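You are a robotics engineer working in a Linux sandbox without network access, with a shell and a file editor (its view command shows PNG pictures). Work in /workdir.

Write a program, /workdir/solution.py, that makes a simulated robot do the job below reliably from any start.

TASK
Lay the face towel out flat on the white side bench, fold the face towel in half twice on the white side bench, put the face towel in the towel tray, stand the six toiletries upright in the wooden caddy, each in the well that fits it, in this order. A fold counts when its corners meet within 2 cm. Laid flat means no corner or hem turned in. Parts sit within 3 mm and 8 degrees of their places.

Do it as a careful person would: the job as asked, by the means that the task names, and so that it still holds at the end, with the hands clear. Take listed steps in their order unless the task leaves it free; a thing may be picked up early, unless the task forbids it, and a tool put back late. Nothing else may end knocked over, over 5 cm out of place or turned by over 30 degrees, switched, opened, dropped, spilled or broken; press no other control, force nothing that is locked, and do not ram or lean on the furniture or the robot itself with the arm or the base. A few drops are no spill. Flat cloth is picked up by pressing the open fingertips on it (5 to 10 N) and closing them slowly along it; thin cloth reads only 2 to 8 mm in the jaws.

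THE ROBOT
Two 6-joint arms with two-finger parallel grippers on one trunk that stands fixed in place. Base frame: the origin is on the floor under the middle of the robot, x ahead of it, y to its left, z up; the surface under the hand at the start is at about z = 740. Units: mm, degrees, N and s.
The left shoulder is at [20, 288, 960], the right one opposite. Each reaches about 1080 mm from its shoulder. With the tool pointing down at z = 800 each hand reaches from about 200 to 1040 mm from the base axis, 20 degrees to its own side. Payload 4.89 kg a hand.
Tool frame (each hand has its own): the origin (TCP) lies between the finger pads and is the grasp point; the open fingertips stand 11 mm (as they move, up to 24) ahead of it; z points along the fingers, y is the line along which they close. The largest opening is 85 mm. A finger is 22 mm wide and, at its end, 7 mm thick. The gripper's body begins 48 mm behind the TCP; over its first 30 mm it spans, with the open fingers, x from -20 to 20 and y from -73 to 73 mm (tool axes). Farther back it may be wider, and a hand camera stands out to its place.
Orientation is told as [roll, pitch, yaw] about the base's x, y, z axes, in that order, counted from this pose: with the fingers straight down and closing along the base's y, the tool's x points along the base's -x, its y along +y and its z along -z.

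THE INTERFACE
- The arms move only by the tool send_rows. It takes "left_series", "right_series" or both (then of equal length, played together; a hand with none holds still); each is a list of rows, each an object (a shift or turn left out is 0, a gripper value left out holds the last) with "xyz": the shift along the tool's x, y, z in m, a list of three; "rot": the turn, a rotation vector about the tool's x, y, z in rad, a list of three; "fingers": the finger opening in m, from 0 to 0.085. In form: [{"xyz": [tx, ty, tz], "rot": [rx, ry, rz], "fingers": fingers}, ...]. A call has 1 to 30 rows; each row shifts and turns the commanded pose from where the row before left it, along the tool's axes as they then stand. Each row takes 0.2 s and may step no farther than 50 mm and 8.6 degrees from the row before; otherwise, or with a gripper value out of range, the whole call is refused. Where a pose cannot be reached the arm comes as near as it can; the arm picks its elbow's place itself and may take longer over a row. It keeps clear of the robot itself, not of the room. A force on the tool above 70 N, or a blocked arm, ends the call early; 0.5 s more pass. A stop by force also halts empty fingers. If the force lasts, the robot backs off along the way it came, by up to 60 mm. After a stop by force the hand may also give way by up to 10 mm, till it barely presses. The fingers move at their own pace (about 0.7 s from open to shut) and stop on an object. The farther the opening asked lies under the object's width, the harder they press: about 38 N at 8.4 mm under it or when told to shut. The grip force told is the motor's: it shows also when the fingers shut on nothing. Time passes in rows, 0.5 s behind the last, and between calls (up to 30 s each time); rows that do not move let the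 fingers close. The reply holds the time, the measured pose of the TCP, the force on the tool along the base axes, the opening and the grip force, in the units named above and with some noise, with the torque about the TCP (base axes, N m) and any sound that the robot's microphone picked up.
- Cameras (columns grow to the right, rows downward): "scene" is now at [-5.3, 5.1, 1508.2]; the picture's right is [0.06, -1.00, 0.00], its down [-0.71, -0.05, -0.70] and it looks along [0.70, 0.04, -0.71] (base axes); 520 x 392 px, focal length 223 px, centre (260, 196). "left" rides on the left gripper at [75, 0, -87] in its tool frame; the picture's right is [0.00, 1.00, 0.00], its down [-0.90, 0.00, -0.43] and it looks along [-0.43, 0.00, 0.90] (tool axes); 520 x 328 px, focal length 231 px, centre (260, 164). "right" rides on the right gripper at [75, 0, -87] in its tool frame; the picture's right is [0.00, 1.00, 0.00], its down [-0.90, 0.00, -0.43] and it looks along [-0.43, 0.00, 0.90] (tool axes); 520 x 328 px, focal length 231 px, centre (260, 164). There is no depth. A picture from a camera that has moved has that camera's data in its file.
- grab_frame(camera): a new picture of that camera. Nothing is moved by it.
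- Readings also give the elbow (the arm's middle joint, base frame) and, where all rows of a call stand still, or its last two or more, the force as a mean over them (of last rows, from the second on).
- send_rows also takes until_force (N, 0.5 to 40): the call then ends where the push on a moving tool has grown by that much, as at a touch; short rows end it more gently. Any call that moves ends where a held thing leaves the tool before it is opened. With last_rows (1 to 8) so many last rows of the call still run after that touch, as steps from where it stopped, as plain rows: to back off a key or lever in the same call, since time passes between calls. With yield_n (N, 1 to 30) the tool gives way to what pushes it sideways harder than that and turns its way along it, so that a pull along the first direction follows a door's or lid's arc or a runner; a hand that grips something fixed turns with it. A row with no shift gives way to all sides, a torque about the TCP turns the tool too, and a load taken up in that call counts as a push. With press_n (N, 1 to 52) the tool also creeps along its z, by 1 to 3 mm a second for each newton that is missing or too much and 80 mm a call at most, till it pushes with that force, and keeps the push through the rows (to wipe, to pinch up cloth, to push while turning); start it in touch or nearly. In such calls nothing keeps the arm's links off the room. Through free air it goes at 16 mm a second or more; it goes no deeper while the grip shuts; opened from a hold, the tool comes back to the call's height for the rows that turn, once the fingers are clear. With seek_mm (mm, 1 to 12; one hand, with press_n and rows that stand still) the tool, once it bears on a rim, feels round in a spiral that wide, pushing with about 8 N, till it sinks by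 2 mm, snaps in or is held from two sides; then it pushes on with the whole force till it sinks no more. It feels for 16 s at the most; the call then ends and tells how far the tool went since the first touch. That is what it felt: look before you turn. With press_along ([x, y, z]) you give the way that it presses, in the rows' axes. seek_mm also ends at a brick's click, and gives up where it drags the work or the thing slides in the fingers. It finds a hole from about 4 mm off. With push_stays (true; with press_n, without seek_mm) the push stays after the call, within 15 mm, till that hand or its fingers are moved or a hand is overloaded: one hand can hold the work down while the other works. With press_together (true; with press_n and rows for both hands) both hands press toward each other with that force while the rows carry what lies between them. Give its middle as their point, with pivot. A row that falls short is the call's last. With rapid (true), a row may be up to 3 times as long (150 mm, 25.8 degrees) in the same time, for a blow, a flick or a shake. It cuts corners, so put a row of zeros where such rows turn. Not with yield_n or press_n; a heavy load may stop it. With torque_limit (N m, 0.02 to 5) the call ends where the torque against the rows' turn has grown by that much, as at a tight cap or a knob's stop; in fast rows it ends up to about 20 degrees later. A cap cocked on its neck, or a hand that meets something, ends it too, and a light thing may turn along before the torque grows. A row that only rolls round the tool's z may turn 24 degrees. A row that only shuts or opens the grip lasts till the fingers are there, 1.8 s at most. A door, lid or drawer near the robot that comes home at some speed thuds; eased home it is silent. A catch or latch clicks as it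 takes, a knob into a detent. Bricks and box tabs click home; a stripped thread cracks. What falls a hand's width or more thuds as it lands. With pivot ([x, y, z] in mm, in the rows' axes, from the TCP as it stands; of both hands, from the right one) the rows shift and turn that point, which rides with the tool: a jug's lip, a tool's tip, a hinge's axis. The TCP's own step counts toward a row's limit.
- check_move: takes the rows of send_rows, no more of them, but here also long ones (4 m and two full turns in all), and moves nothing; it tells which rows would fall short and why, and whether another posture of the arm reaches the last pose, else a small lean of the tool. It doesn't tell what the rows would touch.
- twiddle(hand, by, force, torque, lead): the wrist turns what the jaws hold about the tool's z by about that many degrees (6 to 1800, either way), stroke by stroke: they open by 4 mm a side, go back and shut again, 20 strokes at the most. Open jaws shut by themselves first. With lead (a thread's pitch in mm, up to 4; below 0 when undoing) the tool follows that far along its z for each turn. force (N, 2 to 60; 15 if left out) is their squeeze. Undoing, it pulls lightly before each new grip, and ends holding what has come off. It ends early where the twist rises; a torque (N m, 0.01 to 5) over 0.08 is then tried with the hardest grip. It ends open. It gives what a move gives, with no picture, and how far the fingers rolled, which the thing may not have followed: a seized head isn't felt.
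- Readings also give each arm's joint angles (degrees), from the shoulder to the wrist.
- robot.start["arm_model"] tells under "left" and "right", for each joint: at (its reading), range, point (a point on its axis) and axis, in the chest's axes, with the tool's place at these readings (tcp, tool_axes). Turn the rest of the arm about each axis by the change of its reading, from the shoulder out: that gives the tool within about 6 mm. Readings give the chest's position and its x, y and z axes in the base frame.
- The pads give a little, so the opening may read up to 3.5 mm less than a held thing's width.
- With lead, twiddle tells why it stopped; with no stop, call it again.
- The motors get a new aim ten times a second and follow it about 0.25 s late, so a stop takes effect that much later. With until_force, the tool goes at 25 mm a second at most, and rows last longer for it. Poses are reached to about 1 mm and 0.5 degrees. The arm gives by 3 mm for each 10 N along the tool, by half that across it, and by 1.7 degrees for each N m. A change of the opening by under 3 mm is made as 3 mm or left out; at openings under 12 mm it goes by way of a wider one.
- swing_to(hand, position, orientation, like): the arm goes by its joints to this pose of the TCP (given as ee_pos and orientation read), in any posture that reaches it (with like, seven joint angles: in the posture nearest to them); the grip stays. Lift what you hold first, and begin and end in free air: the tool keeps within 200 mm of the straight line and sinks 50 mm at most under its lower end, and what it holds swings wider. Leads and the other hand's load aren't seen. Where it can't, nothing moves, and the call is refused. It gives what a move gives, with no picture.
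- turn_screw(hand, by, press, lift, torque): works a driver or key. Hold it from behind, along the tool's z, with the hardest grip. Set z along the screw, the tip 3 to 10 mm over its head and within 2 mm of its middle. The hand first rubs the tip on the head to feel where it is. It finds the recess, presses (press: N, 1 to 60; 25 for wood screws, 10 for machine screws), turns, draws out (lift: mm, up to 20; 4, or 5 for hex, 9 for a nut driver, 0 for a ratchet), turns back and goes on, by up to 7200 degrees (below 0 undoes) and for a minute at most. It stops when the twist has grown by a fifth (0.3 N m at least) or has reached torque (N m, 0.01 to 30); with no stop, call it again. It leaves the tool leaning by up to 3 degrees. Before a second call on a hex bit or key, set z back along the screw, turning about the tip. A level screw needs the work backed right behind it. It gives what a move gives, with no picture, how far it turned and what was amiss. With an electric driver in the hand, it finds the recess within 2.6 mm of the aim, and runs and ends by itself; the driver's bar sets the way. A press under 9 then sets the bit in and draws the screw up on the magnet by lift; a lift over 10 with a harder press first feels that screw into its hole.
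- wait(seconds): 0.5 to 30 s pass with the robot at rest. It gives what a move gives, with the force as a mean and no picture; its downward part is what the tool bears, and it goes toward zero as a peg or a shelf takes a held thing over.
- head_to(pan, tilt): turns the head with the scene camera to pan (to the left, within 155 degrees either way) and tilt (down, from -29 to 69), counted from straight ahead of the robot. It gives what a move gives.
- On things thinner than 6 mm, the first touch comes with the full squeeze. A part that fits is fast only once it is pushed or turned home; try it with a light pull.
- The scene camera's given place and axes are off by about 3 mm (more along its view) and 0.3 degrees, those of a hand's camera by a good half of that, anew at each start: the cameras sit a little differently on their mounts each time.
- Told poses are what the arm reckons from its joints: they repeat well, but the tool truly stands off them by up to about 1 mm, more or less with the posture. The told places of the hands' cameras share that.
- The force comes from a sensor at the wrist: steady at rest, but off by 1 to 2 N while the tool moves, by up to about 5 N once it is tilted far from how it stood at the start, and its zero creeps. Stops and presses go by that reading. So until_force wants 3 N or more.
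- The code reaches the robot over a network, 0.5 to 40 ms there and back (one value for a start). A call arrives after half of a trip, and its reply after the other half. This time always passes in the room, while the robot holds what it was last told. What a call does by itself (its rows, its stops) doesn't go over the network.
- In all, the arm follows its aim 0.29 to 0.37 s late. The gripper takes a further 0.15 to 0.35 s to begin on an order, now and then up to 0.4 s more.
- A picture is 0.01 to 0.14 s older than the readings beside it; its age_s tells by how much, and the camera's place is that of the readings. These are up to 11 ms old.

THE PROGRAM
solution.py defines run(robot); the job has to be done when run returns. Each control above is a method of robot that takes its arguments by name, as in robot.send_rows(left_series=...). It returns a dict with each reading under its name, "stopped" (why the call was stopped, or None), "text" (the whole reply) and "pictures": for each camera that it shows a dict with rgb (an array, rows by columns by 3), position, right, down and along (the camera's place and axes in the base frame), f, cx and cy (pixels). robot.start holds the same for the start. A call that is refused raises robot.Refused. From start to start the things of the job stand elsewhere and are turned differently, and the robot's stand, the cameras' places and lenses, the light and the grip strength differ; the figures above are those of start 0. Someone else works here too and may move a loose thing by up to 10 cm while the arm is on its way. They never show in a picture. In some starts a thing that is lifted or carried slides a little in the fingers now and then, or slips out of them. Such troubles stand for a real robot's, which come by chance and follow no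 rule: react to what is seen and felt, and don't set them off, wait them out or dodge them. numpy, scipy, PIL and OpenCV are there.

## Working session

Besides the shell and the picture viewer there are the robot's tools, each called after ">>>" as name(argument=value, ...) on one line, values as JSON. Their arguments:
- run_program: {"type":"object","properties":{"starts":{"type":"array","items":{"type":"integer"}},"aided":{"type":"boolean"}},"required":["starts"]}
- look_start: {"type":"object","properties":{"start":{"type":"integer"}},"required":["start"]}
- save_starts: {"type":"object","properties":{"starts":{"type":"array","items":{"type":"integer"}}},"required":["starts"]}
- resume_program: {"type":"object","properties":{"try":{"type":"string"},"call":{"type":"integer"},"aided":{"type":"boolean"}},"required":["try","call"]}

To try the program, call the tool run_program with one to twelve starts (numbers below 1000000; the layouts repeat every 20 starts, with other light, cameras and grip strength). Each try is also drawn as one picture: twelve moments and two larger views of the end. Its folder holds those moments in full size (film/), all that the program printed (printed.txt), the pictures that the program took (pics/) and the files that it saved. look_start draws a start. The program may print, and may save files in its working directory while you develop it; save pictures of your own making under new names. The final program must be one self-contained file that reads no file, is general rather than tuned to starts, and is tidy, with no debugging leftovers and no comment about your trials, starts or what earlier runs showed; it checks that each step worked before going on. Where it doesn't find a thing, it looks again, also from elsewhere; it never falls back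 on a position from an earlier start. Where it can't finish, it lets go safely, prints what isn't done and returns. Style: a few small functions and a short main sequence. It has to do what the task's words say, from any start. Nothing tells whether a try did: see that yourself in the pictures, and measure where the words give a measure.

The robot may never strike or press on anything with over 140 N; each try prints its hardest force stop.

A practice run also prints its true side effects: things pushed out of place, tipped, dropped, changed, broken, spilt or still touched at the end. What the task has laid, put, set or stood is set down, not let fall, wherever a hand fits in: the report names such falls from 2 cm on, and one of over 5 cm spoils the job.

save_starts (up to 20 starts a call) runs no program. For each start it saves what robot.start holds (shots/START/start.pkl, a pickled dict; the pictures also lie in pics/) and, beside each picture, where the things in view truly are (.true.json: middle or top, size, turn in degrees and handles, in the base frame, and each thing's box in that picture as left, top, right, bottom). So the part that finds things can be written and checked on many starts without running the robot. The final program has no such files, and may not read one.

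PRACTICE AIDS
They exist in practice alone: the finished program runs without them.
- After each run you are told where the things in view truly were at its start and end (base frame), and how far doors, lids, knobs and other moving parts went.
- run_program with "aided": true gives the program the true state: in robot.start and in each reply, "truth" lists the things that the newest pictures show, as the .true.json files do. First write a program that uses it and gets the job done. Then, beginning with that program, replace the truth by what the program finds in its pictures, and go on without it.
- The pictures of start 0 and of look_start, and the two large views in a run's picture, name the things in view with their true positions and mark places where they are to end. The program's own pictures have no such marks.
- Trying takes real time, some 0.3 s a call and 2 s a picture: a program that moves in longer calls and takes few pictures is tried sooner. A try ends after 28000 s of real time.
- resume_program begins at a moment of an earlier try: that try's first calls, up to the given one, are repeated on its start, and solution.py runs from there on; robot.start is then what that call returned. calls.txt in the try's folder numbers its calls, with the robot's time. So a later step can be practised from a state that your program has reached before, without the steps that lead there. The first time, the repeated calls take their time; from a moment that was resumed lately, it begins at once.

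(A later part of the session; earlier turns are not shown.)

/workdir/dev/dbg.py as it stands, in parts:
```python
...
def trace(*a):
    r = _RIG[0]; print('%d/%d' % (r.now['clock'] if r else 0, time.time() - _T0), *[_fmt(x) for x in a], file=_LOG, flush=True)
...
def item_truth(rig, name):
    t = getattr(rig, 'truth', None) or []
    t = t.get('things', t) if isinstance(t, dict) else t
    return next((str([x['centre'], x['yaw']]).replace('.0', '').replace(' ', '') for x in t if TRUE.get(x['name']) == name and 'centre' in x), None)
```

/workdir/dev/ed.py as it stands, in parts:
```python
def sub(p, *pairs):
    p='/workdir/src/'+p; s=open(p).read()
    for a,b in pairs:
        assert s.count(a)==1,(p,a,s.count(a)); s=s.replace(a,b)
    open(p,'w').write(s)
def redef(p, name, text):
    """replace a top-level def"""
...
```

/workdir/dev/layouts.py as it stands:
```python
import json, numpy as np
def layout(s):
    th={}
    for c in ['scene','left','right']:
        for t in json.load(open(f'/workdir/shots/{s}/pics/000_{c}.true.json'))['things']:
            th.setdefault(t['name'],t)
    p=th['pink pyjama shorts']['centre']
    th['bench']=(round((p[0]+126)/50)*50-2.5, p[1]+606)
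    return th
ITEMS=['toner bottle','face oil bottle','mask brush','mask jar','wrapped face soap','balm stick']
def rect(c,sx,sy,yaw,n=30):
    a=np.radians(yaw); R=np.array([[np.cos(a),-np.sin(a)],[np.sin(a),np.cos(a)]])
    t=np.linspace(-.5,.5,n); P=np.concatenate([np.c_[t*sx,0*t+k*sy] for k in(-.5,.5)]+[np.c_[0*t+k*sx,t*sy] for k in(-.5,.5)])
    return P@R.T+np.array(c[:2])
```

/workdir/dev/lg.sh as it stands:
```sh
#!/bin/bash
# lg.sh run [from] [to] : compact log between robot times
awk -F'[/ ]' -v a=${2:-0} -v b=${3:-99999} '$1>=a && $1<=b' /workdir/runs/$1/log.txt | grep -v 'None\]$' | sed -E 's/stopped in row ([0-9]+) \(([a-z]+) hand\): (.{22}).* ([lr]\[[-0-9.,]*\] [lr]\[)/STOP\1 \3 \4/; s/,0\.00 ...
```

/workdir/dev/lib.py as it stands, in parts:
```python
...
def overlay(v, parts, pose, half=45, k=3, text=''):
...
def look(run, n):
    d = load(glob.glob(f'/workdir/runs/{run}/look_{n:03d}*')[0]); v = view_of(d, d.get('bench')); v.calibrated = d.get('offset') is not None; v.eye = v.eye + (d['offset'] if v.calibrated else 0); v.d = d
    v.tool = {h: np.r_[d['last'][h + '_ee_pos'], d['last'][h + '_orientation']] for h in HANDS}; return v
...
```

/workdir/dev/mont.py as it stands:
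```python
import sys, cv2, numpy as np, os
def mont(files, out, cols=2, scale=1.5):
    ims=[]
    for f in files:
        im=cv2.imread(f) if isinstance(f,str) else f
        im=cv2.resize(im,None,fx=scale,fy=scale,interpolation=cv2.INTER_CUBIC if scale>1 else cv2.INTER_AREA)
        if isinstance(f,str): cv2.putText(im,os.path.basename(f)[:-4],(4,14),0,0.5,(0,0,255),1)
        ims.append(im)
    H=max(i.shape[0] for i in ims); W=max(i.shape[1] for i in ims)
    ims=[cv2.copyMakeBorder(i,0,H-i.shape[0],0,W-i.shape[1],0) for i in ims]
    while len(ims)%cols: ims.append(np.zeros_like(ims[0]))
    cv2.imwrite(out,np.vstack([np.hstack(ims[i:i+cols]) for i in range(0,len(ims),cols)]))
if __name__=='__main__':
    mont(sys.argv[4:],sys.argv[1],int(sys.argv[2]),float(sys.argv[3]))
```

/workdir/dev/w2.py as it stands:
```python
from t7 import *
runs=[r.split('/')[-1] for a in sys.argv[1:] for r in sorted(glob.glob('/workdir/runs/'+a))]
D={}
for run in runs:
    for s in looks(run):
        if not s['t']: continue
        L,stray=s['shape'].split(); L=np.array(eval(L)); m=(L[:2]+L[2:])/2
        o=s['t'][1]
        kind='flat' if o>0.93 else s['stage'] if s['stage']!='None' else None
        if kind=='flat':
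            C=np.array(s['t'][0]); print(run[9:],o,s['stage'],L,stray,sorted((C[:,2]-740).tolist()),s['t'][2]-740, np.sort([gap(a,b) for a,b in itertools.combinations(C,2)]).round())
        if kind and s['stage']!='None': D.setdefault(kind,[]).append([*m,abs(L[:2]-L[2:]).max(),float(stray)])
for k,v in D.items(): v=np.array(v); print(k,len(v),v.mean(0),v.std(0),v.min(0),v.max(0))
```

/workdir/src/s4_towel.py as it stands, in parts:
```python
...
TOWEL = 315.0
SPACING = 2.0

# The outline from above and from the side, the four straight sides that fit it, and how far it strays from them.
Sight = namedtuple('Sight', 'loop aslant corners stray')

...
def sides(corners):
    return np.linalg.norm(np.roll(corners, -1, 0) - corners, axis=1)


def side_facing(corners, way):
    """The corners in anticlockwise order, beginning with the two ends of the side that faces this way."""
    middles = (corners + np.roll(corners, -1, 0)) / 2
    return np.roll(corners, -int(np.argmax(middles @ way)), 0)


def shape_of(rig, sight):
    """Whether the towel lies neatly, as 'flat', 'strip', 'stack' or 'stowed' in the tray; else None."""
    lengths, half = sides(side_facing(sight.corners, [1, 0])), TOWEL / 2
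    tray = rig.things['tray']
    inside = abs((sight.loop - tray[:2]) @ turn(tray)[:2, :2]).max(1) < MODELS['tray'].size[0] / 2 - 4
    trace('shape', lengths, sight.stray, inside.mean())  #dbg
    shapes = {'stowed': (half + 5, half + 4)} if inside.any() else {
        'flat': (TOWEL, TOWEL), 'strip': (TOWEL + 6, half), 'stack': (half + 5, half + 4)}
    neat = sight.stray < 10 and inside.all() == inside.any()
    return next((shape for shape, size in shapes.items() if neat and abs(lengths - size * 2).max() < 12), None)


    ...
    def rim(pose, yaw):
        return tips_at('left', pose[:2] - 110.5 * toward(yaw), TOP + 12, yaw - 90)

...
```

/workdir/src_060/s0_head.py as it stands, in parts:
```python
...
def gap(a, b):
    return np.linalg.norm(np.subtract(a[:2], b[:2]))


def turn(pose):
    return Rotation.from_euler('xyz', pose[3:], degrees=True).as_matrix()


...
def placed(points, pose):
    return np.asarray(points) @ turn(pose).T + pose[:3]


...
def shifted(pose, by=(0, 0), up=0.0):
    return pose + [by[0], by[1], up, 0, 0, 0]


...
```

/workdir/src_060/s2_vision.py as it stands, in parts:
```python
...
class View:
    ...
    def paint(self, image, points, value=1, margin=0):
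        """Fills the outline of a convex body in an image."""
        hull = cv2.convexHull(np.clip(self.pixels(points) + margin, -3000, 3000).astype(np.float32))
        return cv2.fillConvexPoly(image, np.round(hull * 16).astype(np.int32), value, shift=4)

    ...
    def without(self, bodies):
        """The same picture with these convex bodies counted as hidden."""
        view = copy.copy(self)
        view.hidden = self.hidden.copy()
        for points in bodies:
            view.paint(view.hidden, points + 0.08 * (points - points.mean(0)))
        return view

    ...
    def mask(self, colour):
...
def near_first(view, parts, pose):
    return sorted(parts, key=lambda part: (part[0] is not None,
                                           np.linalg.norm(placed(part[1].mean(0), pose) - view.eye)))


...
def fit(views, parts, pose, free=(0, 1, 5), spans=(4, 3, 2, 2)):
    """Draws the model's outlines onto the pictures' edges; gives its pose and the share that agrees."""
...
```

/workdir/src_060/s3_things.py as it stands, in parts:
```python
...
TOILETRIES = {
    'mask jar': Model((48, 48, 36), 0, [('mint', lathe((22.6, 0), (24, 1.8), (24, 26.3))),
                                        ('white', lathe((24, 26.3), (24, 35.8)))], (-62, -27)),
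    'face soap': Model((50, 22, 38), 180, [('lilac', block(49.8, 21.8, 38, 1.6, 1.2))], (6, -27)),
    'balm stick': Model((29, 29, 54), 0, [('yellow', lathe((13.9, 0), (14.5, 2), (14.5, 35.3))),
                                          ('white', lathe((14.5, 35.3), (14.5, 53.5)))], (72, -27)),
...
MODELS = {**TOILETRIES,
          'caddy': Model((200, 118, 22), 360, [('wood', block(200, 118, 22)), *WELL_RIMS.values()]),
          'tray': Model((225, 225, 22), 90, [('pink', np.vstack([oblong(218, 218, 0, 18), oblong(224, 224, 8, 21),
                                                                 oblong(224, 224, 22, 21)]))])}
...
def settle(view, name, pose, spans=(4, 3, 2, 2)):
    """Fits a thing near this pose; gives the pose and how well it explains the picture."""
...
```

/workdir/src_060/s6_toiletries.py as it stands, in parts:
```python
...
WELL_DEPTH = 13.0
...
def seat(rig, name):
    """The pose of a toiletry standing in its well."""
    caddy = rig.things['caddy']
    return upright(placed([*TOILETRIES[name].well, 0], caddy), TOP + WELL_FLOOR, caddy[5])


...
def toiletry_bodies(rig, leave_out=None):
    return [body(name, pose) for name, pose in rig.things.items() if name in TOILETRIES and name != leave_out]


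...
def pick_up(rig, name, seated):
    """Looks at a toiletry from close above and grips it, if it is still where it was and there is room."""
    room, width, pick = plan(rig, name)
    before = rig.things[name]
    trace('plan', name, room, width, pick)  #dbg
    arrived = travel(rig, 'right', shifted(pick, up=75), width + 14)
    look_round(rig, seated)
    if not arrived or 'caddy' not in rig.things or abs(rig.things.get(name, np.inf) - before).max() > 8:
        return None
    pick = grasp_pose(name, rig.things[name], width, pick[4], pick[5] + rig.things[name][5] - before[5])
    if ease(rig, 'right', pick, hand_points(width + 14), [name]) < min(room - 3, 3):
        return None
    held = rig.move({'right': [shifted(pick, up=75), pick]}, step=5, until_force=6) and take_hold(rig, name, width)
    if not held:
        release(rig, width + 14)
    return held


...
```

```bash
cd /workdir/dev; sed -i "s/if not s\['t'\]: continue/if not s['t'] or not s['shape']: continue/" w2.py; python3 w2.py '039_*' '045_*' '065_*'
```

```text
10 0.99 flat [314 316 317 315] 5.3 [3, 3, 3, 13] 13 [313. 314. 316. 317. 444. 447.]
10 0.99 flat [311 315 317 313] 7.9 [3, 3, 3, 5] 7 [304. 307. 316. 316. 434. 445.]
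13 1 flat [313 320 320 314] 6.0 [5, 5, 5, 15] 15 [311. 313. 316. 317. 442. 447.]
13 1 flat [319 316 316 317] 4.8 [3, 3, 8, 14] 14 [311. 314. 315. 318. 443. 446.]
13 1 flat [312 313 316 317] 5.8 [3, 3, 7, 9] 9 [313. 314. 316. 318. 444. 448.]
15 0.97 None [293 312 319 312] 7.9 [3, 3, 3, 4] 12 [292. 309. 312. 319. 426. 444.]
15 1 flat [316 317 319 314] 5.4 [3, 5, 5, 11] 11 [312. 315. 316. 316. 443. 448.]
15 1 flat [316 319 316 313] 4.5 [3, 3, 10, 11] 11 [314. 315. 316. 316. 442. 450.]
16 0.99 flat [315 308 318 320] 4.3 [3, 4, 9, 12] 13 [302. 312. 313. 317. 434. 446.]
16 1 flat [319 317 317 320] 3.9 [3, 3, 10, 11] 11 [313. 314. 316. 317. 445. 446.]
6 1 flat [316 320 317 313] 5.7 [3, 3, 5, 12] 12 [314. 315. 316. 317. 446. 446.]
6 0.95 None [312 309 315 318] 42.0 [3, 3, 3, 8] 23 [239. 243. 313. 318. 323. 441.]
6 1 flat [317 316 319 311] 5.4 [3, 4, 10, 11] 11 [312. 313. 314. 317. 439. 449.]
7 0.96 None [293 312 320 310] 11.0 [3, 3, 3, 6] 18 [278. 315. 315. 319. 425. 443.]
7 1 flat [317 318 317 316] 4.8 [3, 5, 7, 10] 11 [313. 314. 314. 315. 441. 447.]
7 1 flat [317 318 319 319] 3.9 [3, 4, 10, 12] 12 [311. 314. 315. 317. 443. 446.]
21 0.99 flat [312 314 317 314] 7.2 [3, 3, 3, 12] 12 [310. 314. 314. 315. 441. 446.]
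22 0.99 flat [308 310 316 318] 5.3 [3, 3, 3, 14] 14 [311. 314. 315. 319. 443. 447.]
24 0.99 flat [304 318 316 311] 7.7 [3, 3, 4, 7] 9 [306. 314. 318. 319. 439. 449.]
25 1 flat [317 319 315 314] 3.4 [3, 6, 9, 13] 13 [313. 314. 315. 317. 440. 450.]
25 1 flat [314 312 316 314] 4.6 [3, 3, 6, 11] 11 [311. 313. 315. 316. 442. 446.]
26 0.99 flat [316 313 316 318] 7.2 [3, 4, 7, 17] 17 [307. 312. 315. 317. 438. 446.]
27 0.94 None [300 288 315 321] 8.2 [3, 3, 5, 6] 29 [260. 300. 307. 319. 403. 434.]
27 1 flat [314 317 315 314] 4.3 [3, 4, 5, 14] 14 [307. 312. 316. 318. 441. 444.]
100 1.0 flat [315 321 317 313] 5.6 [3, 3, 3, 13] 14 [312. 313. 317. 318. 444. 447.]
101 1.0 flat [317 317 317 317] 4.1 [3, 3, 7, 12] 12 [313. 314. 316. 317. 444. 447.]
102 0.97 None [300 311 313 309] 11.0 [3, 3, 3, 3] 9 [303. 308. 312. 318. 436. 441.]
102 1.0 flat [311 310 313 313] 7.0 [3, 3, 3, 3] 7 [311. 314. 314. 315. 441. 446.]
103 1.0 flat [315 316 318 316] 6.4 [3, 3, 3, 13] 14 [313. 313. 315. 319. 445. 446.]
108 1.0 flat [316 320 315 319] 4.7 [3, 4, 6, 15] 15 [312. 314. 315. 317. 443. 447.]
109 0.98 flat [312 314 314 314] 7.9 [3, 3, 4, 15] 15 [311. 313. 313. 317. 442. 445.]
111 0.95 None [297 310 313 310] 11.6 [3, 6, 9, 11] 11 [301. 304. 305. 315. 432. 434.]
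111 1.0 flat [313 316 315 307] 9.3 [3, 3, 6, 10] 10 [311. 313. 314. 316. 442. 445.]
112 1.0 flat [316 315 318 317] 3.7 [3, 5, 8, 12] 12 [315. 315. 316. 318. 443. 451.]
114 0.99 flat [315 319 315 315] 4.1 [3, 4, 6, 12] 12 [314. 314. 315. 316. 441. 449.]
117 1.0 flat [314 314 315 317] 4.8 [3, 3, 3, 10] 10 [313. 314. 316. 318. 446. 446.]
118 1.0 flat [314 318 317 313] 6.9 [3, 5, 5, 5] 9 [309. 316. 317. 317. 441. 449.]
119 1.0 flat [317 318 316 314] 4.8 [3, 3, 4, 12] 12 [313. 314. 317. 318. 443. 449.]
119 0.99 flat [317 320 316 314] 4.1 [3, 3, 6, 11] 11 [314. 315. 316. 318. 445. 448.]
flat 33 [315.5 315.6   4.6   5.5] [1.8 1.8 2.8 1.4] [310.  311.5   0.    3.4] [318.  319.5  12.    9.3]
strip 33 [321.6 156.8   4.2   4.3] [1.5 1.2 2.  1.2] [318.5 155.    1.    2.2] [325.  159.    8.    7.6]
stack 58 [161.6 161.9   6.8   5.2] [1.8 2.1 3.3 1.7] [158.  157.    1.    2.6] [165.  166.   14.    9.6]
stowed 47 [158.9 161.3   6.5   5.8] [3.3 1.5 2.6 2.3] [151.5 157.5   3.    2.6] [164.  164.5  12.    9.6]
```

```bash
cd /workdir; python3 - <<'E'
import sys; sys.path.insert(0,'dev')
from ed import *
redef('s4_towel.py','shape_of','''
def shape_of(rig, sight):
    """Whether the towel lies neatly, as 'flat', 'strip', 'stack' or 'stowed' in the tray; else None."""
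    lengths, tray = sides(side_facing(sight.corners, [1, 0])).reshape(2, 2), rig.things['tray']
    inside = abs((sight.loop - tray[:2]) @ turn(tray)[:2, :2]).max(1) < MODELS['tray'].size[0] / 2 - 4
    trace('shape', lengths.ravel(), sight.stray, inside.mean())  #dbg
    for shape, (*size, stray) in SHAPES.items():
        if sight.stray < stray and abs(lengths - size).max() < 12 and abs(lengths.mean(0) - size).max() < 6.5:
            return 'stowed' if shape == 'stack' and inside.all() else None if inside.any() else shape
    return None
''')
sub('s4_towel.py',("SPACING = 2.0\n","""SPACING = 2.0
# The outline's width and depth at each stage, and how far it may stray from straight sides.
SHAPES = {'flat': (TOWEL, TOWEL, 10), 'strip': (TOWEL + 6, TOWEL / 2, 10), 'stack': (TOWEL / 2 + 4, TOWEL / 2 + 4, 13)}
"""))
E
awk '/stage stowed home/{f=1} f' runs/065_start103/log.txt | grep -E 'plan|gripped|hover|lowered|inwell|aside|order|stopped' | sed -E 's/stopped in row ([0-9]+) \(([a-z]+) hand\): (.{22}).* (r\[[-0-9.,]*\] r\[)/STOP\1 \3 \4/; s/,0\.00/,0/g; s/\/[0-9]+ / /' | cut -c1-150
```

```text
327 order [4,[mask jar,face soap,balm stick,face oil,mask brush,toner bottle]] 7
327 plan mask jar 8.1 48 [671,-421,780,0,0,-90.0]
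340 gripped mask jar 47.6
348 hover mask jar 0.00 [0.00,0,-0.05] 0.81 0.81
353 move STOP8 the force on the tool  r[848,-401,788,0.20,0.30,-59.8] r[-0.39,-0.53,1.7]
353 lowered [0,0] [-0.39,-0.53,0.15] [0.40,0.10,1.0]
356 inwell mask jar 3516 [0.94,0.86] [[847,-401,767],128]
356 order [4,[face soap,balm stick,face oil,mask brush,toner bottle]] 6
356 plan face soap 8.3 22 [664,-163,783,0,0,-30.0]
367 gripped face soap 22.0
376 hover face soap 0.00 [0.00,0,-16.5] 0.50 0.36
381 move STOP8 the force on the tool  r[872,-337,807,-0.20,0.30,68.9] r[-0.30,0.13,1.6]
381 lowered [0,0] [-0.30,0.13,0.07] [0.20,0.20,1.7]
385 inwell face soap 1871 [0.92,0.80] [[872,-337,768],-111]
385 order [4,[balm stick,face oil,mask brush,toner bottle]] 5
385 plan balm stick 8.7 29 [575,-176,783,0,0,0]
396 gripped balm stick 29.2
405 hover balm stick -0.40 [0.00,0,0.35] 0.77 0.77
409 move STOP8 the force on the tool  r[896,-276,791,0.30,0,29.9] r[0.25,0.61,2.2]
409 lowered [0,0] [0.25,0.61,0.69] [0.00,0.30,1.0]
412 inwell balm stick 2048 [0.81,0.87] [[896,-275,776],130]
412 order [4,[balm stick,face oil,mask brush,toner bottle]] 5
412 plan balm stick 8.7 29 [896,-275,792,0,0,30.0]
417 inwell balm stick 2051 [0.82,0.88] [[896,-275,776],130]
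423 gripped balm stick 28.8
429 hover balm stick 0.00 [0.00,0,0.27] 1.9 1.9
433 move STOP8 the force on the tool  r[896,-275,789,0.10,0.20,29.9] r[0.68,0.35,2.1]
433 lowered [0,0] [0.68,0.35,0.59] [-0.20,0.20,1.1]
437 inwell balm stick 2073 [0.83,0.89] [[896,-275,776],130]
437 order [4,[balm stick,face oil,mask brush,toner bottle]] 5
437 plan balm stick 8.7 29 [896,-275,792,0,0,30.0]
441 inwell balm stick 2073 [0.83,0.89] [[896,-275,776],130]
447 gripped balm stick 28.8
451 move STOP7 the held thing left th r[895,-275,819,0,-0.20,30.0] r[-0.25,-0.85,8.5]
477 inwell balm stick 1412 [0.76,0.81] [[897,-276,776],131]
477 order [4,[balm stick,face oil,mask brush,toner bottle]] 5
477 plan balm stick 8.7 29 [896,-276,792,0,0,30.0]
482 inwell balm stick 2052 [0.83,0.89] [[897,-276,776],131]
488 gripped balm stick 28.8
494 hover balm stick 0.00 [0.00,0,-0.25] 2.1 2.1
498 move STOP8 the force on the tool  r[895,-276,790,0.10,-0.10,30.0] r[0.41,0.24,1.2]
498 lowered [0,0] [0.41,0.24,-0.28] [0.60,0,1.2]
501 inwell balm stick 2077 [0.83,0.88] [[896,-276,776],131]
501 order [4,[balm stick,face oil,mask brush,toner bottle]] 5
501 plan balm stick 8.7 29 [896,-275,792,0,0,30.0]
506 inwell balm stick 2068 [0.82,0.88] [[896,-276,776],131]
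512 gripped balm stick 28.8
518 hover balm stick 0.00 [0.00,0,-0.23] 2.1 2.1
521 lowered [0,0] [0.12,0.80,0.13] [0.30,-0.30,2.7]
525 inwell balm stick 2061 [0.83,0.87] [[896,-275,776],131]
525 order [4,[balm stick,face oil,mask brush,toner bottle]] 5
525 plan balm stick 8.7 29 [895,-275,792,0,0,30.0]
530 inwell balm stick 2050 [0.82,0.87] [[896,-275,776],131]
536 gripped balm stick 28.4
542 hover balm stick 0.00 [0.00,0,-0.14] 2.3 2.3
546 move STOP8 the force on the tool  r[895,-276,790,0.10,0.40,30.0] r[0.19,-0.36,1.2]
546 lowered [0,0] [0.19,-0.36,-0.32] [0.90,0,1.2]
550 inwell balm stick 2039 [0.87,0.90] [[896,-276,776],131]
550 order [4,[balm stick,face oil,mask brush,toner bottle]] 5
550 plan balm stick 8.7 29 [895,-276,792,0,0,30.0]
553 inwell balm stick 2059 [0.85,0.88] [[896,-276,776],131]
560 gripped balm stick 28.4
565 hover balm stick 0.00 [0.00,0,0.30] 2.2 2.2
570 lowered [0,0] [0.64,-0.60,0.45] [-0.40,0.10,3.8]
573 inwell balm stick 2100 [0.83,0.89] [[896,-276,776],131]
573 order [4,[balm stick,face oil,mask brush,toner bottle]] 5
573 plan balm stick 8.7 29 [896,-276,792,0,0,30.0]
578 inwell balm stick 2062 [0.83,0.89] [[896,-276,776],131]
583 gripped balm stick 28.4
589 hover balm stick 0.00 [0.00,0,-0.47] 1.8 1.8
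592 lowered [0,0] [-0.41,0.53,-0.83] [0.50,0.40,0.20]
596 inwell balm stick 2066 [0.83,0.86] [[895,-275,776],131]
596 order [4,[balm stick,face oil,mask brush,toner bottle]] 5
596 plan balm stick 8.7 29 [895,-275,792,0,0,30.0]
600 inwell balm stick 2058 [0.84,0.87] [[895,-275,776],131]
606 gripped balm stick 28.4
612 hover balm stick 0.00 [0.00,0,-0.11] 1.7 1.7
616 lowered [0,0] [0.69,-0.12,0.39] [-0.20,0.20,3.1]
620 order [4,[face oil,mask brush,toner bottle]] 4
620 plan face oil 8.3 28 [547,-347,783,0,0,-68.6]
631 gripped face oil 28.0
639 hover face oil 0.00 [0.00,0,0.26] 0.72 0.72
643 move STOP8 the force on the tool  r[816,-324,790,0.40,-0.10,-21.1] r[0.13,-0.48,1.6]
643 lowered [0,0] [0.13,-0.48,0.14] [0.10,0.30,1.7]
646 inwell face oil 1764 [0.69,0.61] [[815,-324,786],-112]
646 order [4,[mask brush,toner bottle]] 3
646 plan mask brush 8.4 22 [713,-238,783,0,0,0]
655 gripped mask brush 21.6
663 hover mask brush 0.00 [0.00,0,0.06] 0.75 0.75
667 move STOP8 the force on the tool  r[840,-260,791,-0.40,0.30,29.9] r[0.33,0.42,1.7]
667 lowered [0,0] [0.33,0.42,0.24] [0.10,0,1.2]
671 inwell mask brush 1858 [0.87,0.58] [[840,-259,788],-45]
671 order [4,[toner bottle]] 2
671 plan toner bottle 6.1 36 [550,-409,793,0,-16.0,-45.0]
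682 gripped toner bottle 36.0
689 hover toner bottle 0.00 [0.00,0,-0.13] 1.2 1.2
694 move STOP8 the force on the tool  r[789,-386,800,0.30,-16.2,15.1] r[-0.14,-0.37,1.6]
694 lowered [0,0] [-0.14,-0.37,0.12] [-0.30,-0.40,1.8]
697 inwell toner bottle 4239 [0.95,0.73] [[792,-386,791],82]
```

```bash
cd /workdir; dev/lg.sh 065_start103 409 412; dev/lg.sh 065_start103 616 620; grep -h inwell runs/045_*/log.txt runs/065_*/log.txt | grep -v '^[456].*balm.*896,-27\|895,-275' | awk '{print $3,$4,$6}' | sort | awk '{k=$1" "$2; a[k]=a[k]" "$3} END{for(k in a) print k, a[k]}'
```

```text
409 move STOP8 the force on the tool  r[896,-276,791,0.30,0,29.9] r[0.25,0.61,2.2]
409 lowered [0,0] [0.25,0.61,0.69] [0.00,0.30,1.0]
411 move None r[896,-275,868,0.50,0.20,29.9] r[-0.20,-0.30,-0.50]
412 look 65 right
412 inwell balm stick 2048 [0.81,0.87] [[896,-275,776],130]
412 find balm stick [0.49,[896,-275,749,0,0,68.9]]
412 order [4,[balm stick,face oil,mask brush,toner bottle]] 5
412 plan balm stick 8.7 29 [896,-275,792,0,0,30.0]
412 travel 26.9 1
616 move None r[896,-276,790,0.10,0.10,30.0] r[0.69,-0.12,1.9]
616 lowered [0,0] [0.69,-0.12,0.39] [-0.20,0.20,3.1]
619 move None r[897,-276,865,0,0.10,30.0] r[-0.40,0.20,0]
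620 look 105 right
620 order [4,[face oil,mask brush,toner bottle]] 4
620 plan face oil 8.3 28 [547,-347,783,0,0,-68.6]
620 travel 22.7 2
toner bottle  [0.64,0.58] [0.66,0.59] [0.66,0.60] [0.73,0.70] [0.74,0.66] [0.74,0.70] [0.77,0.63] [0.78,0.72] [0.79,0.78] [0.81,0.62] [0.85,0.79] [0.89,0.76] [0.91,0.68] [0.91,0.73] [0.93,0.72] [0.94,0.74] [0.95,0.73] [0.95,0.76]
mask brush  [0.66,0.46] [0.79,0.50] [0.80,0.50] [0.80,0.54] [0.82,0.53] [0.82,0.54] [0.83,0.55] [0.85,0.70] [0.87,0.51] [0.87,0.58] [0.87,0.63] [0.87,0.65] [0.88,0.55] [0.88,0.56] [0.90,0.60] [0.90,0.61] [0.91,0.68] [0.94,0.65]
face soap  [0.82,0.69] [0.86,0.72] [0.89,0.76] [0.91,0.76] [0.91,0.78] [0.91,0.78] [0.91,0.79] [0.92,0.78] [0.92,0.80] [0.93,0.78] [0.93,0.79] [0.93,0.80] [0.93,0.80] [0.94,0.78] [0.94,0.79] [0.94,0.80] [0.94,0.80] [0.95,0.80]
face oil  [0.54,0.45] [0.56,0.43] [0.56,0.51] [0.57,0.48] [0.59,0.48] [0.59,0.48] [0.65,0.51] [0.65,0.51] [0.66,0.52] [0.68,0.54] [0.68,0.55] [0.69,0.51] [0.69,0.54] [0.69,0.61] [0.70,0.55] [0.70,0.56] [0.74,0.59] [0.77,0.59]
balm stick  [0.76,0.81] [0.77,0.65] [0.80,0.86] [0.81,0.84] [0.81,0.87] [0.82,0.84] [0.83,0.89] [0.84,0.87] [0.87,0.88] [0.88,0.88] [0.88,0.90] [0.89,0.76] [0.89,0.85] [0.90,0.71] [0.90,0.74] [0.90,0.81] [0.90,0.88] [0.91,0.76] [0.92,0.71] [0.92,0.72] [0.92,0.80] [0.93,0.88]
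mask jar  [0.90,0.80] [0.92,0.80] [0.93,0.74] [0.93,0.91] [0.94,0.76] [0.94,0.86] [0.94,0.88] [0.95,0.75] [0.95,0.75] [0.95,0.77] [0.95,0.78] [0.95,0.79] [0.95,0.83] [0.95,0.85] [0.95,0.86] [0.96,0.78] [0.96,0.80] [0.96,0.80]
```

```bash
cd /workdir; grep -n -A8 '^616/' runs/065_start103/log.txt | cut -c1-200 | head -14; grep -a -c inwell runs/065_start103/log.txt; cd dev; cat > w3.py <<'E'
from lib import *
ims=[]
for n in (65,105):
    v=look('065_start103',n); T=v.d['things']; rig=type('R',(),{})(); rig.things=T
    well=seat(rig,'balm stick'); im=overlay(v,TOILETRIES['balm stick'].parts,well,60,4,str(n)); ims.append(im)
    v2=copy.copy(v); v2.rgb=np.dstack([v.mask('white')*255,v.mask('yellow')*255,v.mask('wood')*255]).astype(np.uint8)
    ims.append(overlay(v2,TOILETRIES['balm stick'].parts,well,60,4,str(n)))
mont(ims,'/workdir/v/m.png',2,1)
E
python3 w3.py
```

```text
716:616/1645 move None r[896,-276,790,0.10,0.10,30.0] r[0.69,-0.12,1.9]
717:616/1645 lowered [0,0] [0.69,-0.12,0.39] [-0.20,0.20,3.1]
718-619/1648 move None r[897,-276,865,0.00,0.10,30.0] r[-0.40,0.20,0.00]
719-620/1650 look 105 right
720-620/1650 find face oil [0,None]
721-620/1650 find mask brush [0,None]
722-620/1650 find toner bottle [0,None]
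723-620/1651 find caddy [0,None]
724-620/1651 order [4,[face oil,mask brush,toner bottle]] 4
725-620/1651 plan face oil 8.3 28 [547,-347,783,0.00,0.00,-68.6]
21
```

View /workdir/v/m.png

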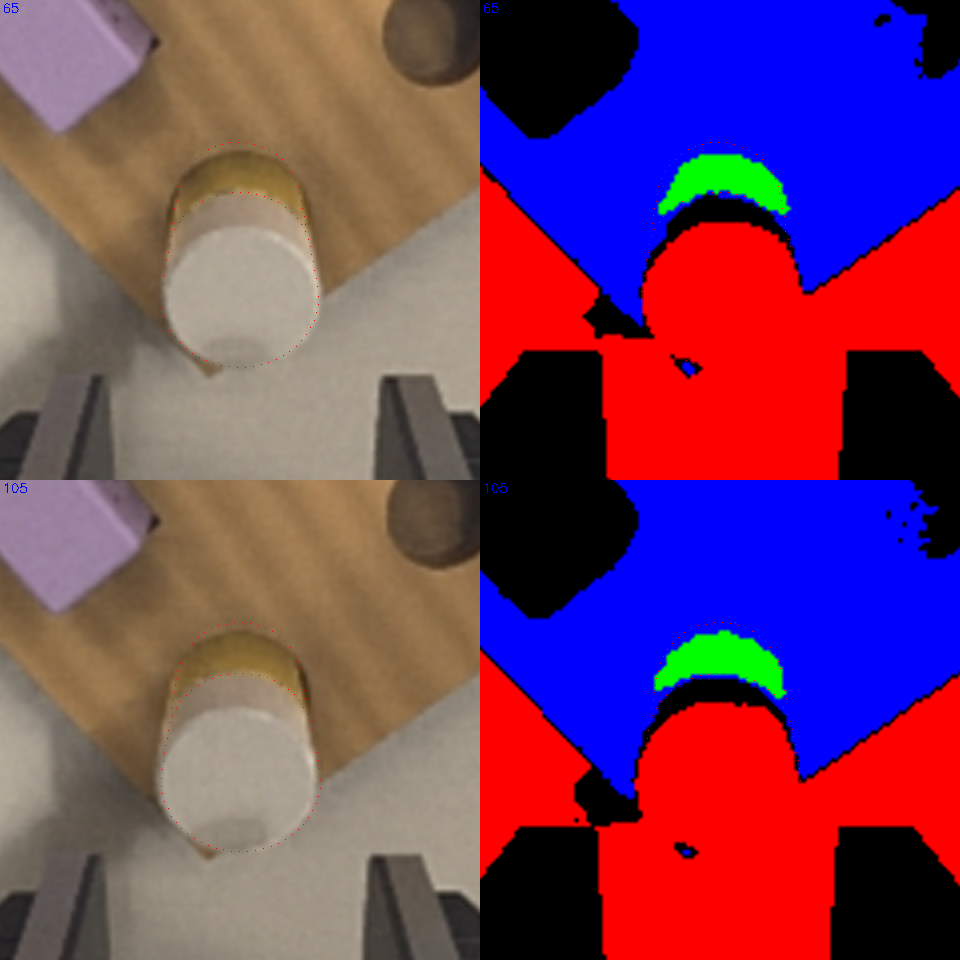

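```bash
cd /workdir/dev; cat > w4.py <<'E'
from lib import *
import re
from multiprocessing import Pool
def cases():
    for f in sorted(glob.glob('/workdir/runs/0[456]*/log.txt')):
        run=f.split('/')[-2]; n=None; seen=set()
        for l in open(f):
            w=l.split()
            if w[1]=='look': n=int(w[2])
            if w[1]=='inwell' and w[-1]!='None':
                name=w[2]+' '+w[3]; t=eval(w[-1])
                if (name,t[0][2]) in seen: continue
                seen.add((name,t[0][2])); yield run,n,name,t[0][2]-TOILETRIES[name].size[2]/2-749
def one(c):
    run,n,name,dz=c
    try: v=look(run,n)
    except Exception: return None
    rig=type('R',(),{})(); rig.things=v.d['things']
    if 'caddy' not in rig.things: return None
    well=seat(rig,name)
    v=v.without([b for b in toiletry_bodies(rig,name) if gap(b.mean(0),v.eye)<gap(well,v.eye)])
    out=[]
    for rise in (-13,0,13):
        p,s=settle(v,name,shifted(well,up=rise)); out+=[s,gap(p,well)]
    return name,run,n,dz,out
if __name__=='__main__':
    R=[r for r in Pool(6).map(one,list(cases())) if r]; pickle.dump(R,open('/tmp/w4.pkl','wb'))
    for name in TOILETRIES:
        A=np.array([r[4] for r in R if r[0]==name and abs(r[3])<2]); np.set_printoptions(precision=2)
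        print(name,len(A),'min',A.min(0),'max',A.max(0),'margin',(A[:,2]-A[:,4]).min(),(A[:,2]-A[:,0]).min())
    for r in R:
        if abs(r[3])>=2 or r[4][2]<0.3 or r[4][2]<r[4][4]+0.05: print(r[:4],np.round(r[4],2))
E
nproc; time python3 w4.py
```

```text
2
mask jar 23 min [0.14 1.11 0.28 0.12 0.2  0.41] max [0.42 6.16 0.65 1.35 0.38 2.57] margin 0.025201236889692502 0.02263785861204115
face soap 23 min [0.17 0.43 0.55 0.18 0.14 1.26] max [0.65 5.48 0.76 1.39 0.4  2.48] margin 0.1560503914092849 -0.06505833331145228
balm stick 23 min [-0.03  0.63  0.13  0.15  0.11  0.09] max [0.44 7.33 0.72 4.58 0.34 3.52] margin 0.0165546396559179 0.08376397148118192
face oil 23 min [0.07 0.66 0.17 0.16 0.11 0.21] max [0.14 3.65 0.36 3.31 0.29 2.82] margin 0.0003616928937120456 0.09447657372340683
mask brush 23 min [0.08 0.35 0.26 0.21 0.07 0.18] max [0.2  2.21 0.46 1.28 0.2  2.43] margin 0.1215789691504783 0.15404291796012376
toner bottle 23 min [0.12 0.25 0.4  0.05 0.2  0.97] max [0.31 6.39 0.84 1.12 0.38 2.31] margin 0.18377905358638286 0.24793522969988369
('mask brush', '041_start42', 10, -36.0) [0.   0.02 0.   0.02 0.   0.02]
('toner bottle', '041_start42', 13, -33.0) [-0.    1.17 -0.    1.11  0.    0.49]
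('face oil', '041_start42', 42, -0.5) [0.07 2.54 0.17 1.25 0.13 1.95]
('mask brush', '041_start48', 8, -9.0) [-0.04  5.7  -0.03  9.23 -0.05  9.75]
('mask jar', '041_start48', 19, -9.0) [0.02 1.65 0.05 2.09 0.09 2.8 ]
('balm stick', '041_start48', 22, 27.0) [0.   5.44 0.   0.55 0.   1.17]
('balm stick', '041_start50', 8, -22.0) [0.01 3.23 0.05 7.43 0.05 2.86]
('face oil', '041_start50', 11, -32.5) [0.   0.02 0.   0.02 0.   0.02]
('balm stick', '041_start50', 19, -9.0) [0.   0.07 0.   0.08 0.   0.08]
('balm stick', '041_start50', 39, 0.0) [-0.03  1.33  0.13  4.58  0.11  2.09]
('mask jar', '041_start61', 27, -9.0) [0.   0.02 0.   0.02 0.   0.02]
('face oil', '041_start61', 52, -0.5) [0.07 3.17 0.22 0.46 0.14 1.73]
('face oil', '041_start76', 11, -32.5) [0.   0.01 0.   0.01 0.   0.01]
('balm stick', '041_start76', 19, -9.0) [0.   0.01 0.   0.01 0.   0.01]
('face oil', '041_start76', 173, -0.5) [0.08 1.85 0.25 0.77 0.21 1.98]
('mask jar', '041_start97', 10, -3.0) [0.   0.02 0.   0.02 0.   0.02]
('mask jar', '041_start97', 23, -9.0) [0.   0.04 0.   0.04 0.   0.04]
('face oil', '041_start97', 57, -0.5) [0.08 1.52 0.18 0.73 0.18 2.58]
('face oil', '045_start21', 78, -0.5) [0.08 1.5  0.23 0.71 0.17 2.74]
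('face oil', '045_start22', 71, -0.5) [0.11 2.18 0.21 1.28 0.18 2.04]
('face oil', '045_start24', 75, -0.5) [0.08 2.12 0.2  1.04 0.13 2.19]
('face oil', '045_start25', 116, -0.5) [0.13 2.   0.27 3.31 0.2  0.99]
('face oil', '045_start26', 76, -0.5) [0.12 2.68 0.23 0.71 0.14 1.47]
('face oil', '045_start27', 72, -0.5) [0.1  0.66 0.22 0.35 0.15 1.17]
('face oil', '065_start100', 81, -0.5) [0.1  2.04 0.23 0.64 0.16 2.01]
('face oil', '065_start101', 81, -0.5) [0.11 2.29 0.29 0.71 0.15 2.82]
('face oil', '065_start102', 82, -0.5) [0.09 3.13 0.23 0.78 0.11 1.92]
('face oil', '065_start103', 109, -0.5) [0.14 3.07 0.26 1.15 0.24 0.21]
('face oil', '065_start108', 81, -0.5) [0.09 1.98 0.2  0.92 0.18 2.23]
('face oil', '065_start109', 72, -0.5) [0.09 1.09 0.28 0.47 0.21 2.62]
('face oil', '065_start111', 69, -0.5) [0.08 2.5  0.27 1.08 0.16 2.32]
('mask jar', '065_start112', 62, 0.0) [0.25 6.04 0.28 1.1  0.25 1.18]
('face oil', '065_start112', 81, -0.5) [0.09 2.82 0.23 1.13 0.15 2.12]
('face oil', '065_start114', 76, -0.5) [0.13 2.85 0.27 0.36 0.16 2.2 ]
('mask brush', '065_start114', 80, 0.0) [0.11 1.41 0.26 1.04 0.09 1.31]
('face oil', '065_start117', 88, -0.5) [0.08 2.66 0.21 1.08 0.15 2.09]
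('face oil', '065_start118', 74, -0.5) [0.13 3.65 0.28 0.29 0.18 1.86]
('face oil', '065_start119', 116, -0.5) [0.07 3.09 0.25 0.16 0.17 1.89]
('mask brush', '065_start119', 120, 0.0) [0.08 1.25 0.27 0.38 0.12 1.16]
real	0m6.528s
user	0m10.316s
sys	0m1.837s
```

```bash
cd /workdir/dev; python3 - <<'E'
s=open('w4.py').read()
a=s.index("    out=[]"); b=s.index("    return name,run")
s=s[:a]+'''    out=[]
    parts=[(c,np.maximum(sh,[-99,-99,13])) for c,sh in TOILETRIES[name].parts]
    for rise in (-13,0,13):
        p,s=fit([v],parts,shifted(well,up=rise),(0,1,2)); out+=[s,p[2]-well[2]]
    for rise in (-13,0,13):
        p,s=fit([v],parts,shifted(well,up=rise),(0,1)); out+=[s]
'''+s[b:]
s=s[:s.index("        print(name,len(A)")]+'''        print(name,len(A),'\\n min',A.min(0),'\\n max',A.max(0),'margin',(A[:,7]-A[:,8]).min().round(2),(A[:,7]-A[:,6]).min().round(2))
        print('  z best of 0,13:',np.sort(np.where(A[:,2]>A[:,4],A[:,3],A[:,5])).round(1)[[0,1,2,-3,-2,-1]],' of -13,0:',np.sort(np.where(A[:,2]>A[:,0],A[:,3],A[:,1])).round(1)[[0,1,2,-3,-2,-1]])
'''
open('w5.py','w').write(s)
E
python3 w5.py
```

```text
mask jar 23 
 min [  0.31 -22.28   0.58  -8.94   0.32  -8.51   0.15   0.37   0.3 ] 
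 max [ 0.77  0.88  0.77  2.11  0.65 10.54  0.36  0.81  0.56] margin -0.1 0.19
  z best of 0,13: [-8.9 -8.5 -8.5  0.3  2.1  7.5]  of -13,0: [-8.2 -1.5 -1.4  0.7  0.9  2.1]
face soap 23 
 min [ 0.72 -5.87  0.68 -1.1   0.48 -7.9   0.32  0.76  0.2 ] 
 max [0.94 1.88 0.95 2.07 0.87 2.66 0.77 0.97 0.55] margin 0.21 0.02
  z best of 0,13: [-6.2 -5.8 -3.5  0.8  1.2  1.6]  of -13,0: [-5.9 -5.3 -4.8  1.2  1.6  1.9]
balm stick 23 
 min [  0.39 -18.7    0.59  -3.33   0.22 -11.91   0.15   0.46   0.26] 
 max [ 0.81  1.3   0.81 13.84  0.53 15.41  0.49  0.82  0.46] margin 0.03 -0.0
  z best of 0,13: [-3.3 -2.6 -1.3  0.6  1.3 13.8]  of -13,0: [-3.3 -2.6 -1.3  0.6  1.3 13.8]
face oil 23 
 min [ 0.44 -6.66  0.53 -3.84  0.42 -2.94  0.14  0.48  0.31] 
 max [0.71 3.15 0.72 6.6  0.67 3.3  0.49 0.69 0.5 ] margin 0.07 0.07
  z best of 0,13: [-3.8 -1.9 -1.7  5.9  6.6  6.6]  of -13,0: [-3.9 -3.8 -2.2  4.9  5.9  6.6]
mask brush 23 
 min [  0.29 -23.89   0.58  -1.28   0.3    3.02   0.28   0.53   0.32] 
 max [ 0.55 -6.07  0.68  2.24  0.52 17.92  0.52  0.69  0.55] margin 0.07 0.05
  z best of 0,13: [-1.3 -1.  -0.3  2.   2.1  2.2]  of -13,0: [-1.3 -1.  -0.3  2.   2.1  2.2]
toner bottle 23 
 min [ 0.52 -8.39  0.76 -0.05  0.29  0.01  0.25  0.69  0.2 ] 
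 max [ 0.93  2.42  0.94  2.32  0.82 15.18  0.49  0.93  0.54] margin 0.29 0.28
  z best of 0,13: [-0.  -0.   0.1  2.   2.2  2.3]  of -13,0: [-0.   0.1  0.1  2.   2.2  2.4]
```

```bash
cd /workdir/dev; python3 - <<'E'
s=open('w4.py').read()
a=s.index("    out=[]"); b=s.index("    return name,run")
s=s[:a]+'''    out=[]; clear=v
    for rise in (-13,0,13):
        parts=[(c,np.maximum(sh+[0,0,rise],[-99,-99,13+min(rise,0)])) for c,sh in TOILETRIES[name].parts]
        p,s=fit([clear],parts,well,(0,1),(3,2,2)); view,hits=clear,[]
        for colour,shape in near_first(view,parts,p):
            points=placed(shape,p)
            if colour != 'gold':
                hits += list(view.mask(colour)[view.paint(np.zeros_like(view.hidden), points) > view.hidden])
            view = view.without([points])
        out+=[sum(hits)/max(len(hits),60),s,gap(p,well)]
'''+s[b:]
s=s[:s.index("        print(name,len(A)")]+'''        P=A[:,::3]*A[:,1::3]; print(name,len(A),'\\n min',A.min(0),'\\n max',A.max(0),'\\n prod',np.sort(P[:,1])[:3],'ratio',np.sort(P[:,1]/P[:,2])[:4],np.sort(P[:,1]/P[:,0])[:4])
    for r in R:
        if abs(r[3])>=2 or r[4][3]*r[4][4]<1.1*r[4][6]*r[4][7]: print(r[:4],np.round(r[4][3:],2))
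'''
open('w5.py','w').write(s)
E
python3 w5.py
```

```text
mask jar 23 
 min [0.71 0.19 1.12 0.91 0.59 0.08 0.74 0.29 0.4 ] 
 max [0.96 0.4  2.93 0.97 0.77 1.27 0.91 0.57 2.55] 
 prod [0.55 0.57 0.58] ratio [1.5  1.65 1.69 1.7 ] [1.85 1.94 1.95 1.98]
face soap 23 
 min [0.85 0.29 0.51 0.81 0.74 0.66 0.68 0.19 1.15] 
 max [0.98 0.77 3.14 0.95 0.97 1.64 0.8  0.55 2.44] 
 prod [0.65 0.68 0.68] ratio [1.69 1.73 1.92 2.04] [0.96 1.02 1.05 1.1 ]
balm stick 23 
 min [0.   0.2  0.91 0.01 0.47 0.25 0.24 0.31 0.41] 
 max [0.98 0.48 5.31 0.93 0.82 1.99 0.89 0.53 2.56] 
 prod [0.01 0.55 0.57] ratio [0.08 1.31 1.51 1.52] [1.7  2.   2.06 2.18]
face oil 23 
 min [0.45 0.19 0.25 0.52 0.45 0.25 0.45 0.3  0.11] 
 max [0.83 0.47 3.81 0.96 0.68 1.67 0.83 0.52 2.87] 
 prod [0.24 0.31 0.31] ratio [1.18 1.29 1.39 1.42] [1.35 1.46 1.47 1.47]
mask brush 23 
 min [0.66 0.25 0.63 0.65 0.54 0.16 0.46 0.21 0.03] 
 max [0.85 0.53 2.   0.93 0.71 1.21 0.7  0.48 1.72] 
 prod [0.43 0.45 0.45] ratio [1.61 2.04 2.16 2.35] [1.34 1.37 1.41 1.48]
toner bottle 23 
 min [0.4  0.31 0.2  0.64 0.69 0.1  0.58 0.23 0.26] 
 max [0.89 0.5  3.84 0.95 0.92 1.09 0.82 0.53 2.25] 
 prod [0.49 0.49 0.51] ratio [1.79 1.82 1.82 1.88] [1.95 1.96 1.97 1.97]
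('mask brush', '041_start42', 10, -36.0) [0. 0. 0. 0. 0. 0.]
('toner bottle', '041_start42', 13, -33.0) [0.   0.2  1.05 0.   0.19 0.51]
('mask brush', '041_start48', 8, -9.0) [0.   0.21 8.5  0.   0.21 7.97]
('mask jar', '041_start48', 19, -9.0) [0.39 0.41 0.93 0.54 0.35 2.73]
('balm stick', '041_start48', 22, 27.0) [0.02 0.68 0.59 0.   0.75 1.18]
('balm stick', '041_start50', 8, -22.0) [0.26 0.4  1.94 0.35 0.36 2.66]
('face oil', '041_start50', 11, -32.5) [0. 0. 0. 0. 0. 0.]
('balm stick', '041_start50', 19, -9.0) [0. 0. 0. 0. 0. 0.]
('balm stick', '041_start50', 39, 0.0) [0.01 0.47 1.28 0.24 0.32 2.08]
('mask jar', '041_start61', 27, -9.0) [0. 0. 0. 0. 0. 0.]
('face oil', '041_start76', 11, -32.5) [0. 0. 0. 0. 0. 0.]
('balm stick', '041_start76', 19, -9.0) [0. 0. 0. 0. 0. 0.]
('mask jar', '041_start97', 10, -3.0) [0. 0. 0. 0. 0. 0.]
('mask jar', '041_start97', 23, -9.0) [0. 0. 0. 0. 0. 0.]
```

```bash
cd /workdir; python3 - <<'E'
import sys; sys.path.insert(0,'dev')
from ed import *
redef('s6_toiletries.py','in_well','''
def colour_share(view, parts, pose):
    """The share of a thing's pixels that have its colours; gold is left out, as it looks like the wood."""
    hits = []
    for colour, shape in near_first(view, parts, pose):
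        points = placed(shape, pose)
        if colour != 'gold':
            hits += list(view.mask(colour)[view.paint(np.zeros_like(view.hidden), points) > view.hidden])
        view = view.without([points])
    return sum(hits) / max(len(hits), 60)


def in_well(rig, view, name):
    """Whether a toiletry is seen at its well, and fits the picture better on the well's floor than on its rim."""
    well, shares, scores = seat(rig, name), [], []
    view = view.without([b for b in toiletry_bodies(rig, name) if gap(b.mean(0), view.eye) < gap(well, view.eye)])
    for rise in (0, WELL_DEPTH):
        parts = [(colour, np.maximum(shape + [0, 0, rise], [-99, -99, WELL_DEPTH]))
                 for colour, shape in TOILETRIES[name].parts]
        pose, agreed = fit([view], parts, well, (0, 1), (3, 2, 2))
        shares.append(colour_share(view, parts, pose))
        scores.append(agreed * shares[-1])
    trace('inwell', name, shares, scores, item_truth(rig, name))  #dbg
    return shares[0] > 0.42 and scores[0] > scores[1]
''')
sub('s6_toiletries.py',("""    if not arrived or 'caddy' not in rig.things or abs(rig.things.get(name, np.inf) - before).max() > 8:
        return None
""","""    moved = abs(rig.things.get(name, np.inf) - before).max() > 8
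    if moved or name in seated or 'caddy' not in rig.things or not arrived:
        return None
"""))
E
for s in 100 112 119 102; do echo == $s; awk '/stage stowed home/{f=1} f' runs/065_start$s/log.txt | grep -E 'gripped|hover|aside|held thing|lowered \[[^0]' | sed -E 's/stopped in row ([0-9]+) \(([a-z]+) hand\): (.{22}).* (r\[[-0-9.,]*\] r\[)/STOP\1 \3 \4/; s/,0\.00/,0/g; s/\/[0-9]+ / /' | cut -c1-110 | grep -v 'hover.* \[0.00,0,-\?0\.'; done
```

```text
== 100
389 gripped mask jar 47.9
418 gripped face soap 22.1
454 gripped balm stick 29.0
479 gripped face oil 28.1
506 gripped mask brush 22.1
531 gripped toner bottle 36.0
534 move STOP5 the held thing left th r[948,-229,864,0,-16.1,90.0] r[-231,-120,-3.6]
549 gripped toner bottle 35.6
553 move STOP9 the held thing left th r[948,-229,864,0,-16.1,90.0] r[-137,-70.8,-2.6]
573 gripped toner bottle 35.6
576 move STOP9 the held thing left th r[946,-226,863,0,8.1,-90.0] r[-105,-57.5,-1.6]
592 gripped toner bottle 35.6
== 112
336 gripped mask jar 47.2
339 move STOP7 the held thing left th r[890,-162,851,0,0,0] r[-13.8,-97.0,7.6]
355 gripped mask jar 47.9
380 gripped face soap 22.0
383 move STOP8 the held thing left th r[822,-169,854,0,0,5.2] r[-113,13.4,5.6]
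397 gripped face soap 0.00
422 gripped face soap 22.0
449 gripped balm stick 29.0
475 gripped face oil 28.0
498 gripped mask brush 21.7
505 hover mask brush 0.00 [0.00,0,-1.4] 0.83 0.83
522 gripped toner bottle 36.0
== 119
626 gripped mask jar 47.6
653 gripped face soap 22.0
660 hover face soap 0.00 [0.00,0,-2.7] 0.33 0.33
670 aside [0.10,0.58,13.8,0,0.10,0.20] 22.0
682 gripped face soap 22.0
711 gripped balm stick 29.3
737 gripped face oil 28.0
740 move STOP4 the held thing left th r[859,-259,854,0,0.10,-0.06] r[-196,-42.8,7.8]
753 gripped face oil 28.0
777 gripped mask brush 22.0
806 gripped toner bottle 36.0
== 102
395 gripped mask jar 48.1
420 gripped face soap 22.1
445 gripped balm stick 29.2
472 gripped balm stick 29.2
498 gripped face oil 27.9
538 gripped mask brush 21.6
565 gripped toner bottle 35.9
```

```bash
cd /workdir; dev/lg.sh 065_start112 380 424 | grep -v 'move None\|travel' | cut -c1-120; dev/lg.sh 065_start102 505 538 | grep -v 'move None\|travel' | cut -c1-120
```

```text
380 gripped face soap 22.0
381 look 64 right
381 held face soap [-0.49,-0.67,42.6] 0.98 0.97 [0.34,-0.06]
383 move STOP8 the held thing left th r[822,-169,854,0,0,5.2] r[-113,13.4,5.6]
388 look 65 right
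388 find face soap [0.63,[669,-150,740,0,0,71.8]]
388 find face oil [0.55,[736,-307,740,0,0,24.1]]
388 find mask brush [0.80,[660,-232,740,0,0,0]]
388 find caddy [0.80,[830,-195,740,0,0,185]]
388 order [4,[face soap,balm stick,face oil,mask brush,toner bottle]] 6
388 plan face soap 8.3 22 [669,-150,783,0,0,71.8]
392 look 66 right
392 find face soap [0.88,[669,-151,740,0,0,71.7]]
392 find mask brush [0.69,[659,-232,740,0,0,0]]
392 find caddy [0.76,[830,-196,740,0,0,185]]
397 gripped face soap 0.00
400 order [4,[face soap,balm stick,face oil,mask brush,toner bottle]] 6
400 plan face soap 8.3 22 [669,-151,783,0,0,71.7]
403 look 67 right
403 find mask brush [0.74,[659,-232,740,0,0,0]]
403 find caddy [0.77,[831,-196,740,0,0,185]]
407 look 68 left
407 look 69 right
407 find caddy [0.63,[830,-195,740,0,0,185]]
407 find face soap [0.63,[683,-52.8,740,0,0,72.3]]
407 find balm stick [0.53,[642,-359,740,0,0,0]]
407 find face oil [0.57,[736,-306,740,0,0,23.7]]
407 find mask brush [0.76,[660,-231,740,0,0,0]]
407 find toner bottle [0.46,[593,-240,740,0,0,0]]
411 order [4,[face soap,balm stick,face oil,mask brush,toner bottle]] 6
411 plan face soap 8.3 22 [683,-52.8,783,0,0,72.3]
417 look 70 right
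417 find face soap [0.84,[683,-55.4,740,0,0,72.0]]
422 gripped face soap 22.0
423 look 71 right
423 held face soap [0.43,-0.42,43.3] 0.94 0.93 [0.10,0.01]
507 look 81 right
507 hover face oil 0.00 [0.00,0,0.15] 0.62 0.62
507 caddy [-0.19,0.03,0,0,0,0.18] 0.93
512 move STOP8 the force on the tool  r[819,-82.3,791,-0.10,0.40,-0.74] r[0.28,-0.21,1.5]
512 lowered [0,0] [0.28,-0.21,-0.04] [-0.40,-0.20,0.40]
515 look 82 right
515 inwell face oil 1752 [0.65,0.51] [[820,-83,786],179]
515 find mask brush [0.35,[751,-81.1,762,0,0,0]]
515 order [4,[mask brush,toner bottle]] 3
515 plan mask brush 7.6 22 [751,-81.1,805,0,0,-45.0]
520 look 83 right
520 find toner bottle [0.67,[638,-84.6,740,0,0,0]]
524 look 84 left
524 look 85 right
524 find caddy [0.36,[821,-112,740,0,0,-0.90]]
524 find mask brush [0.53,[609,-276,740,0,0,0]]
524 find toner bottle [0.67,[638,-84.5,740,0,0,0]]
528 order [4,[mask brush,toner bottle]] 3
528 plan mask brush 7.7 22 [609,-276,783,0,0,0]
533 look 86 right
533 find mask brush [0.70,[609,-276,740,0,0,0]]
538 gripped mask brush 21.6
```

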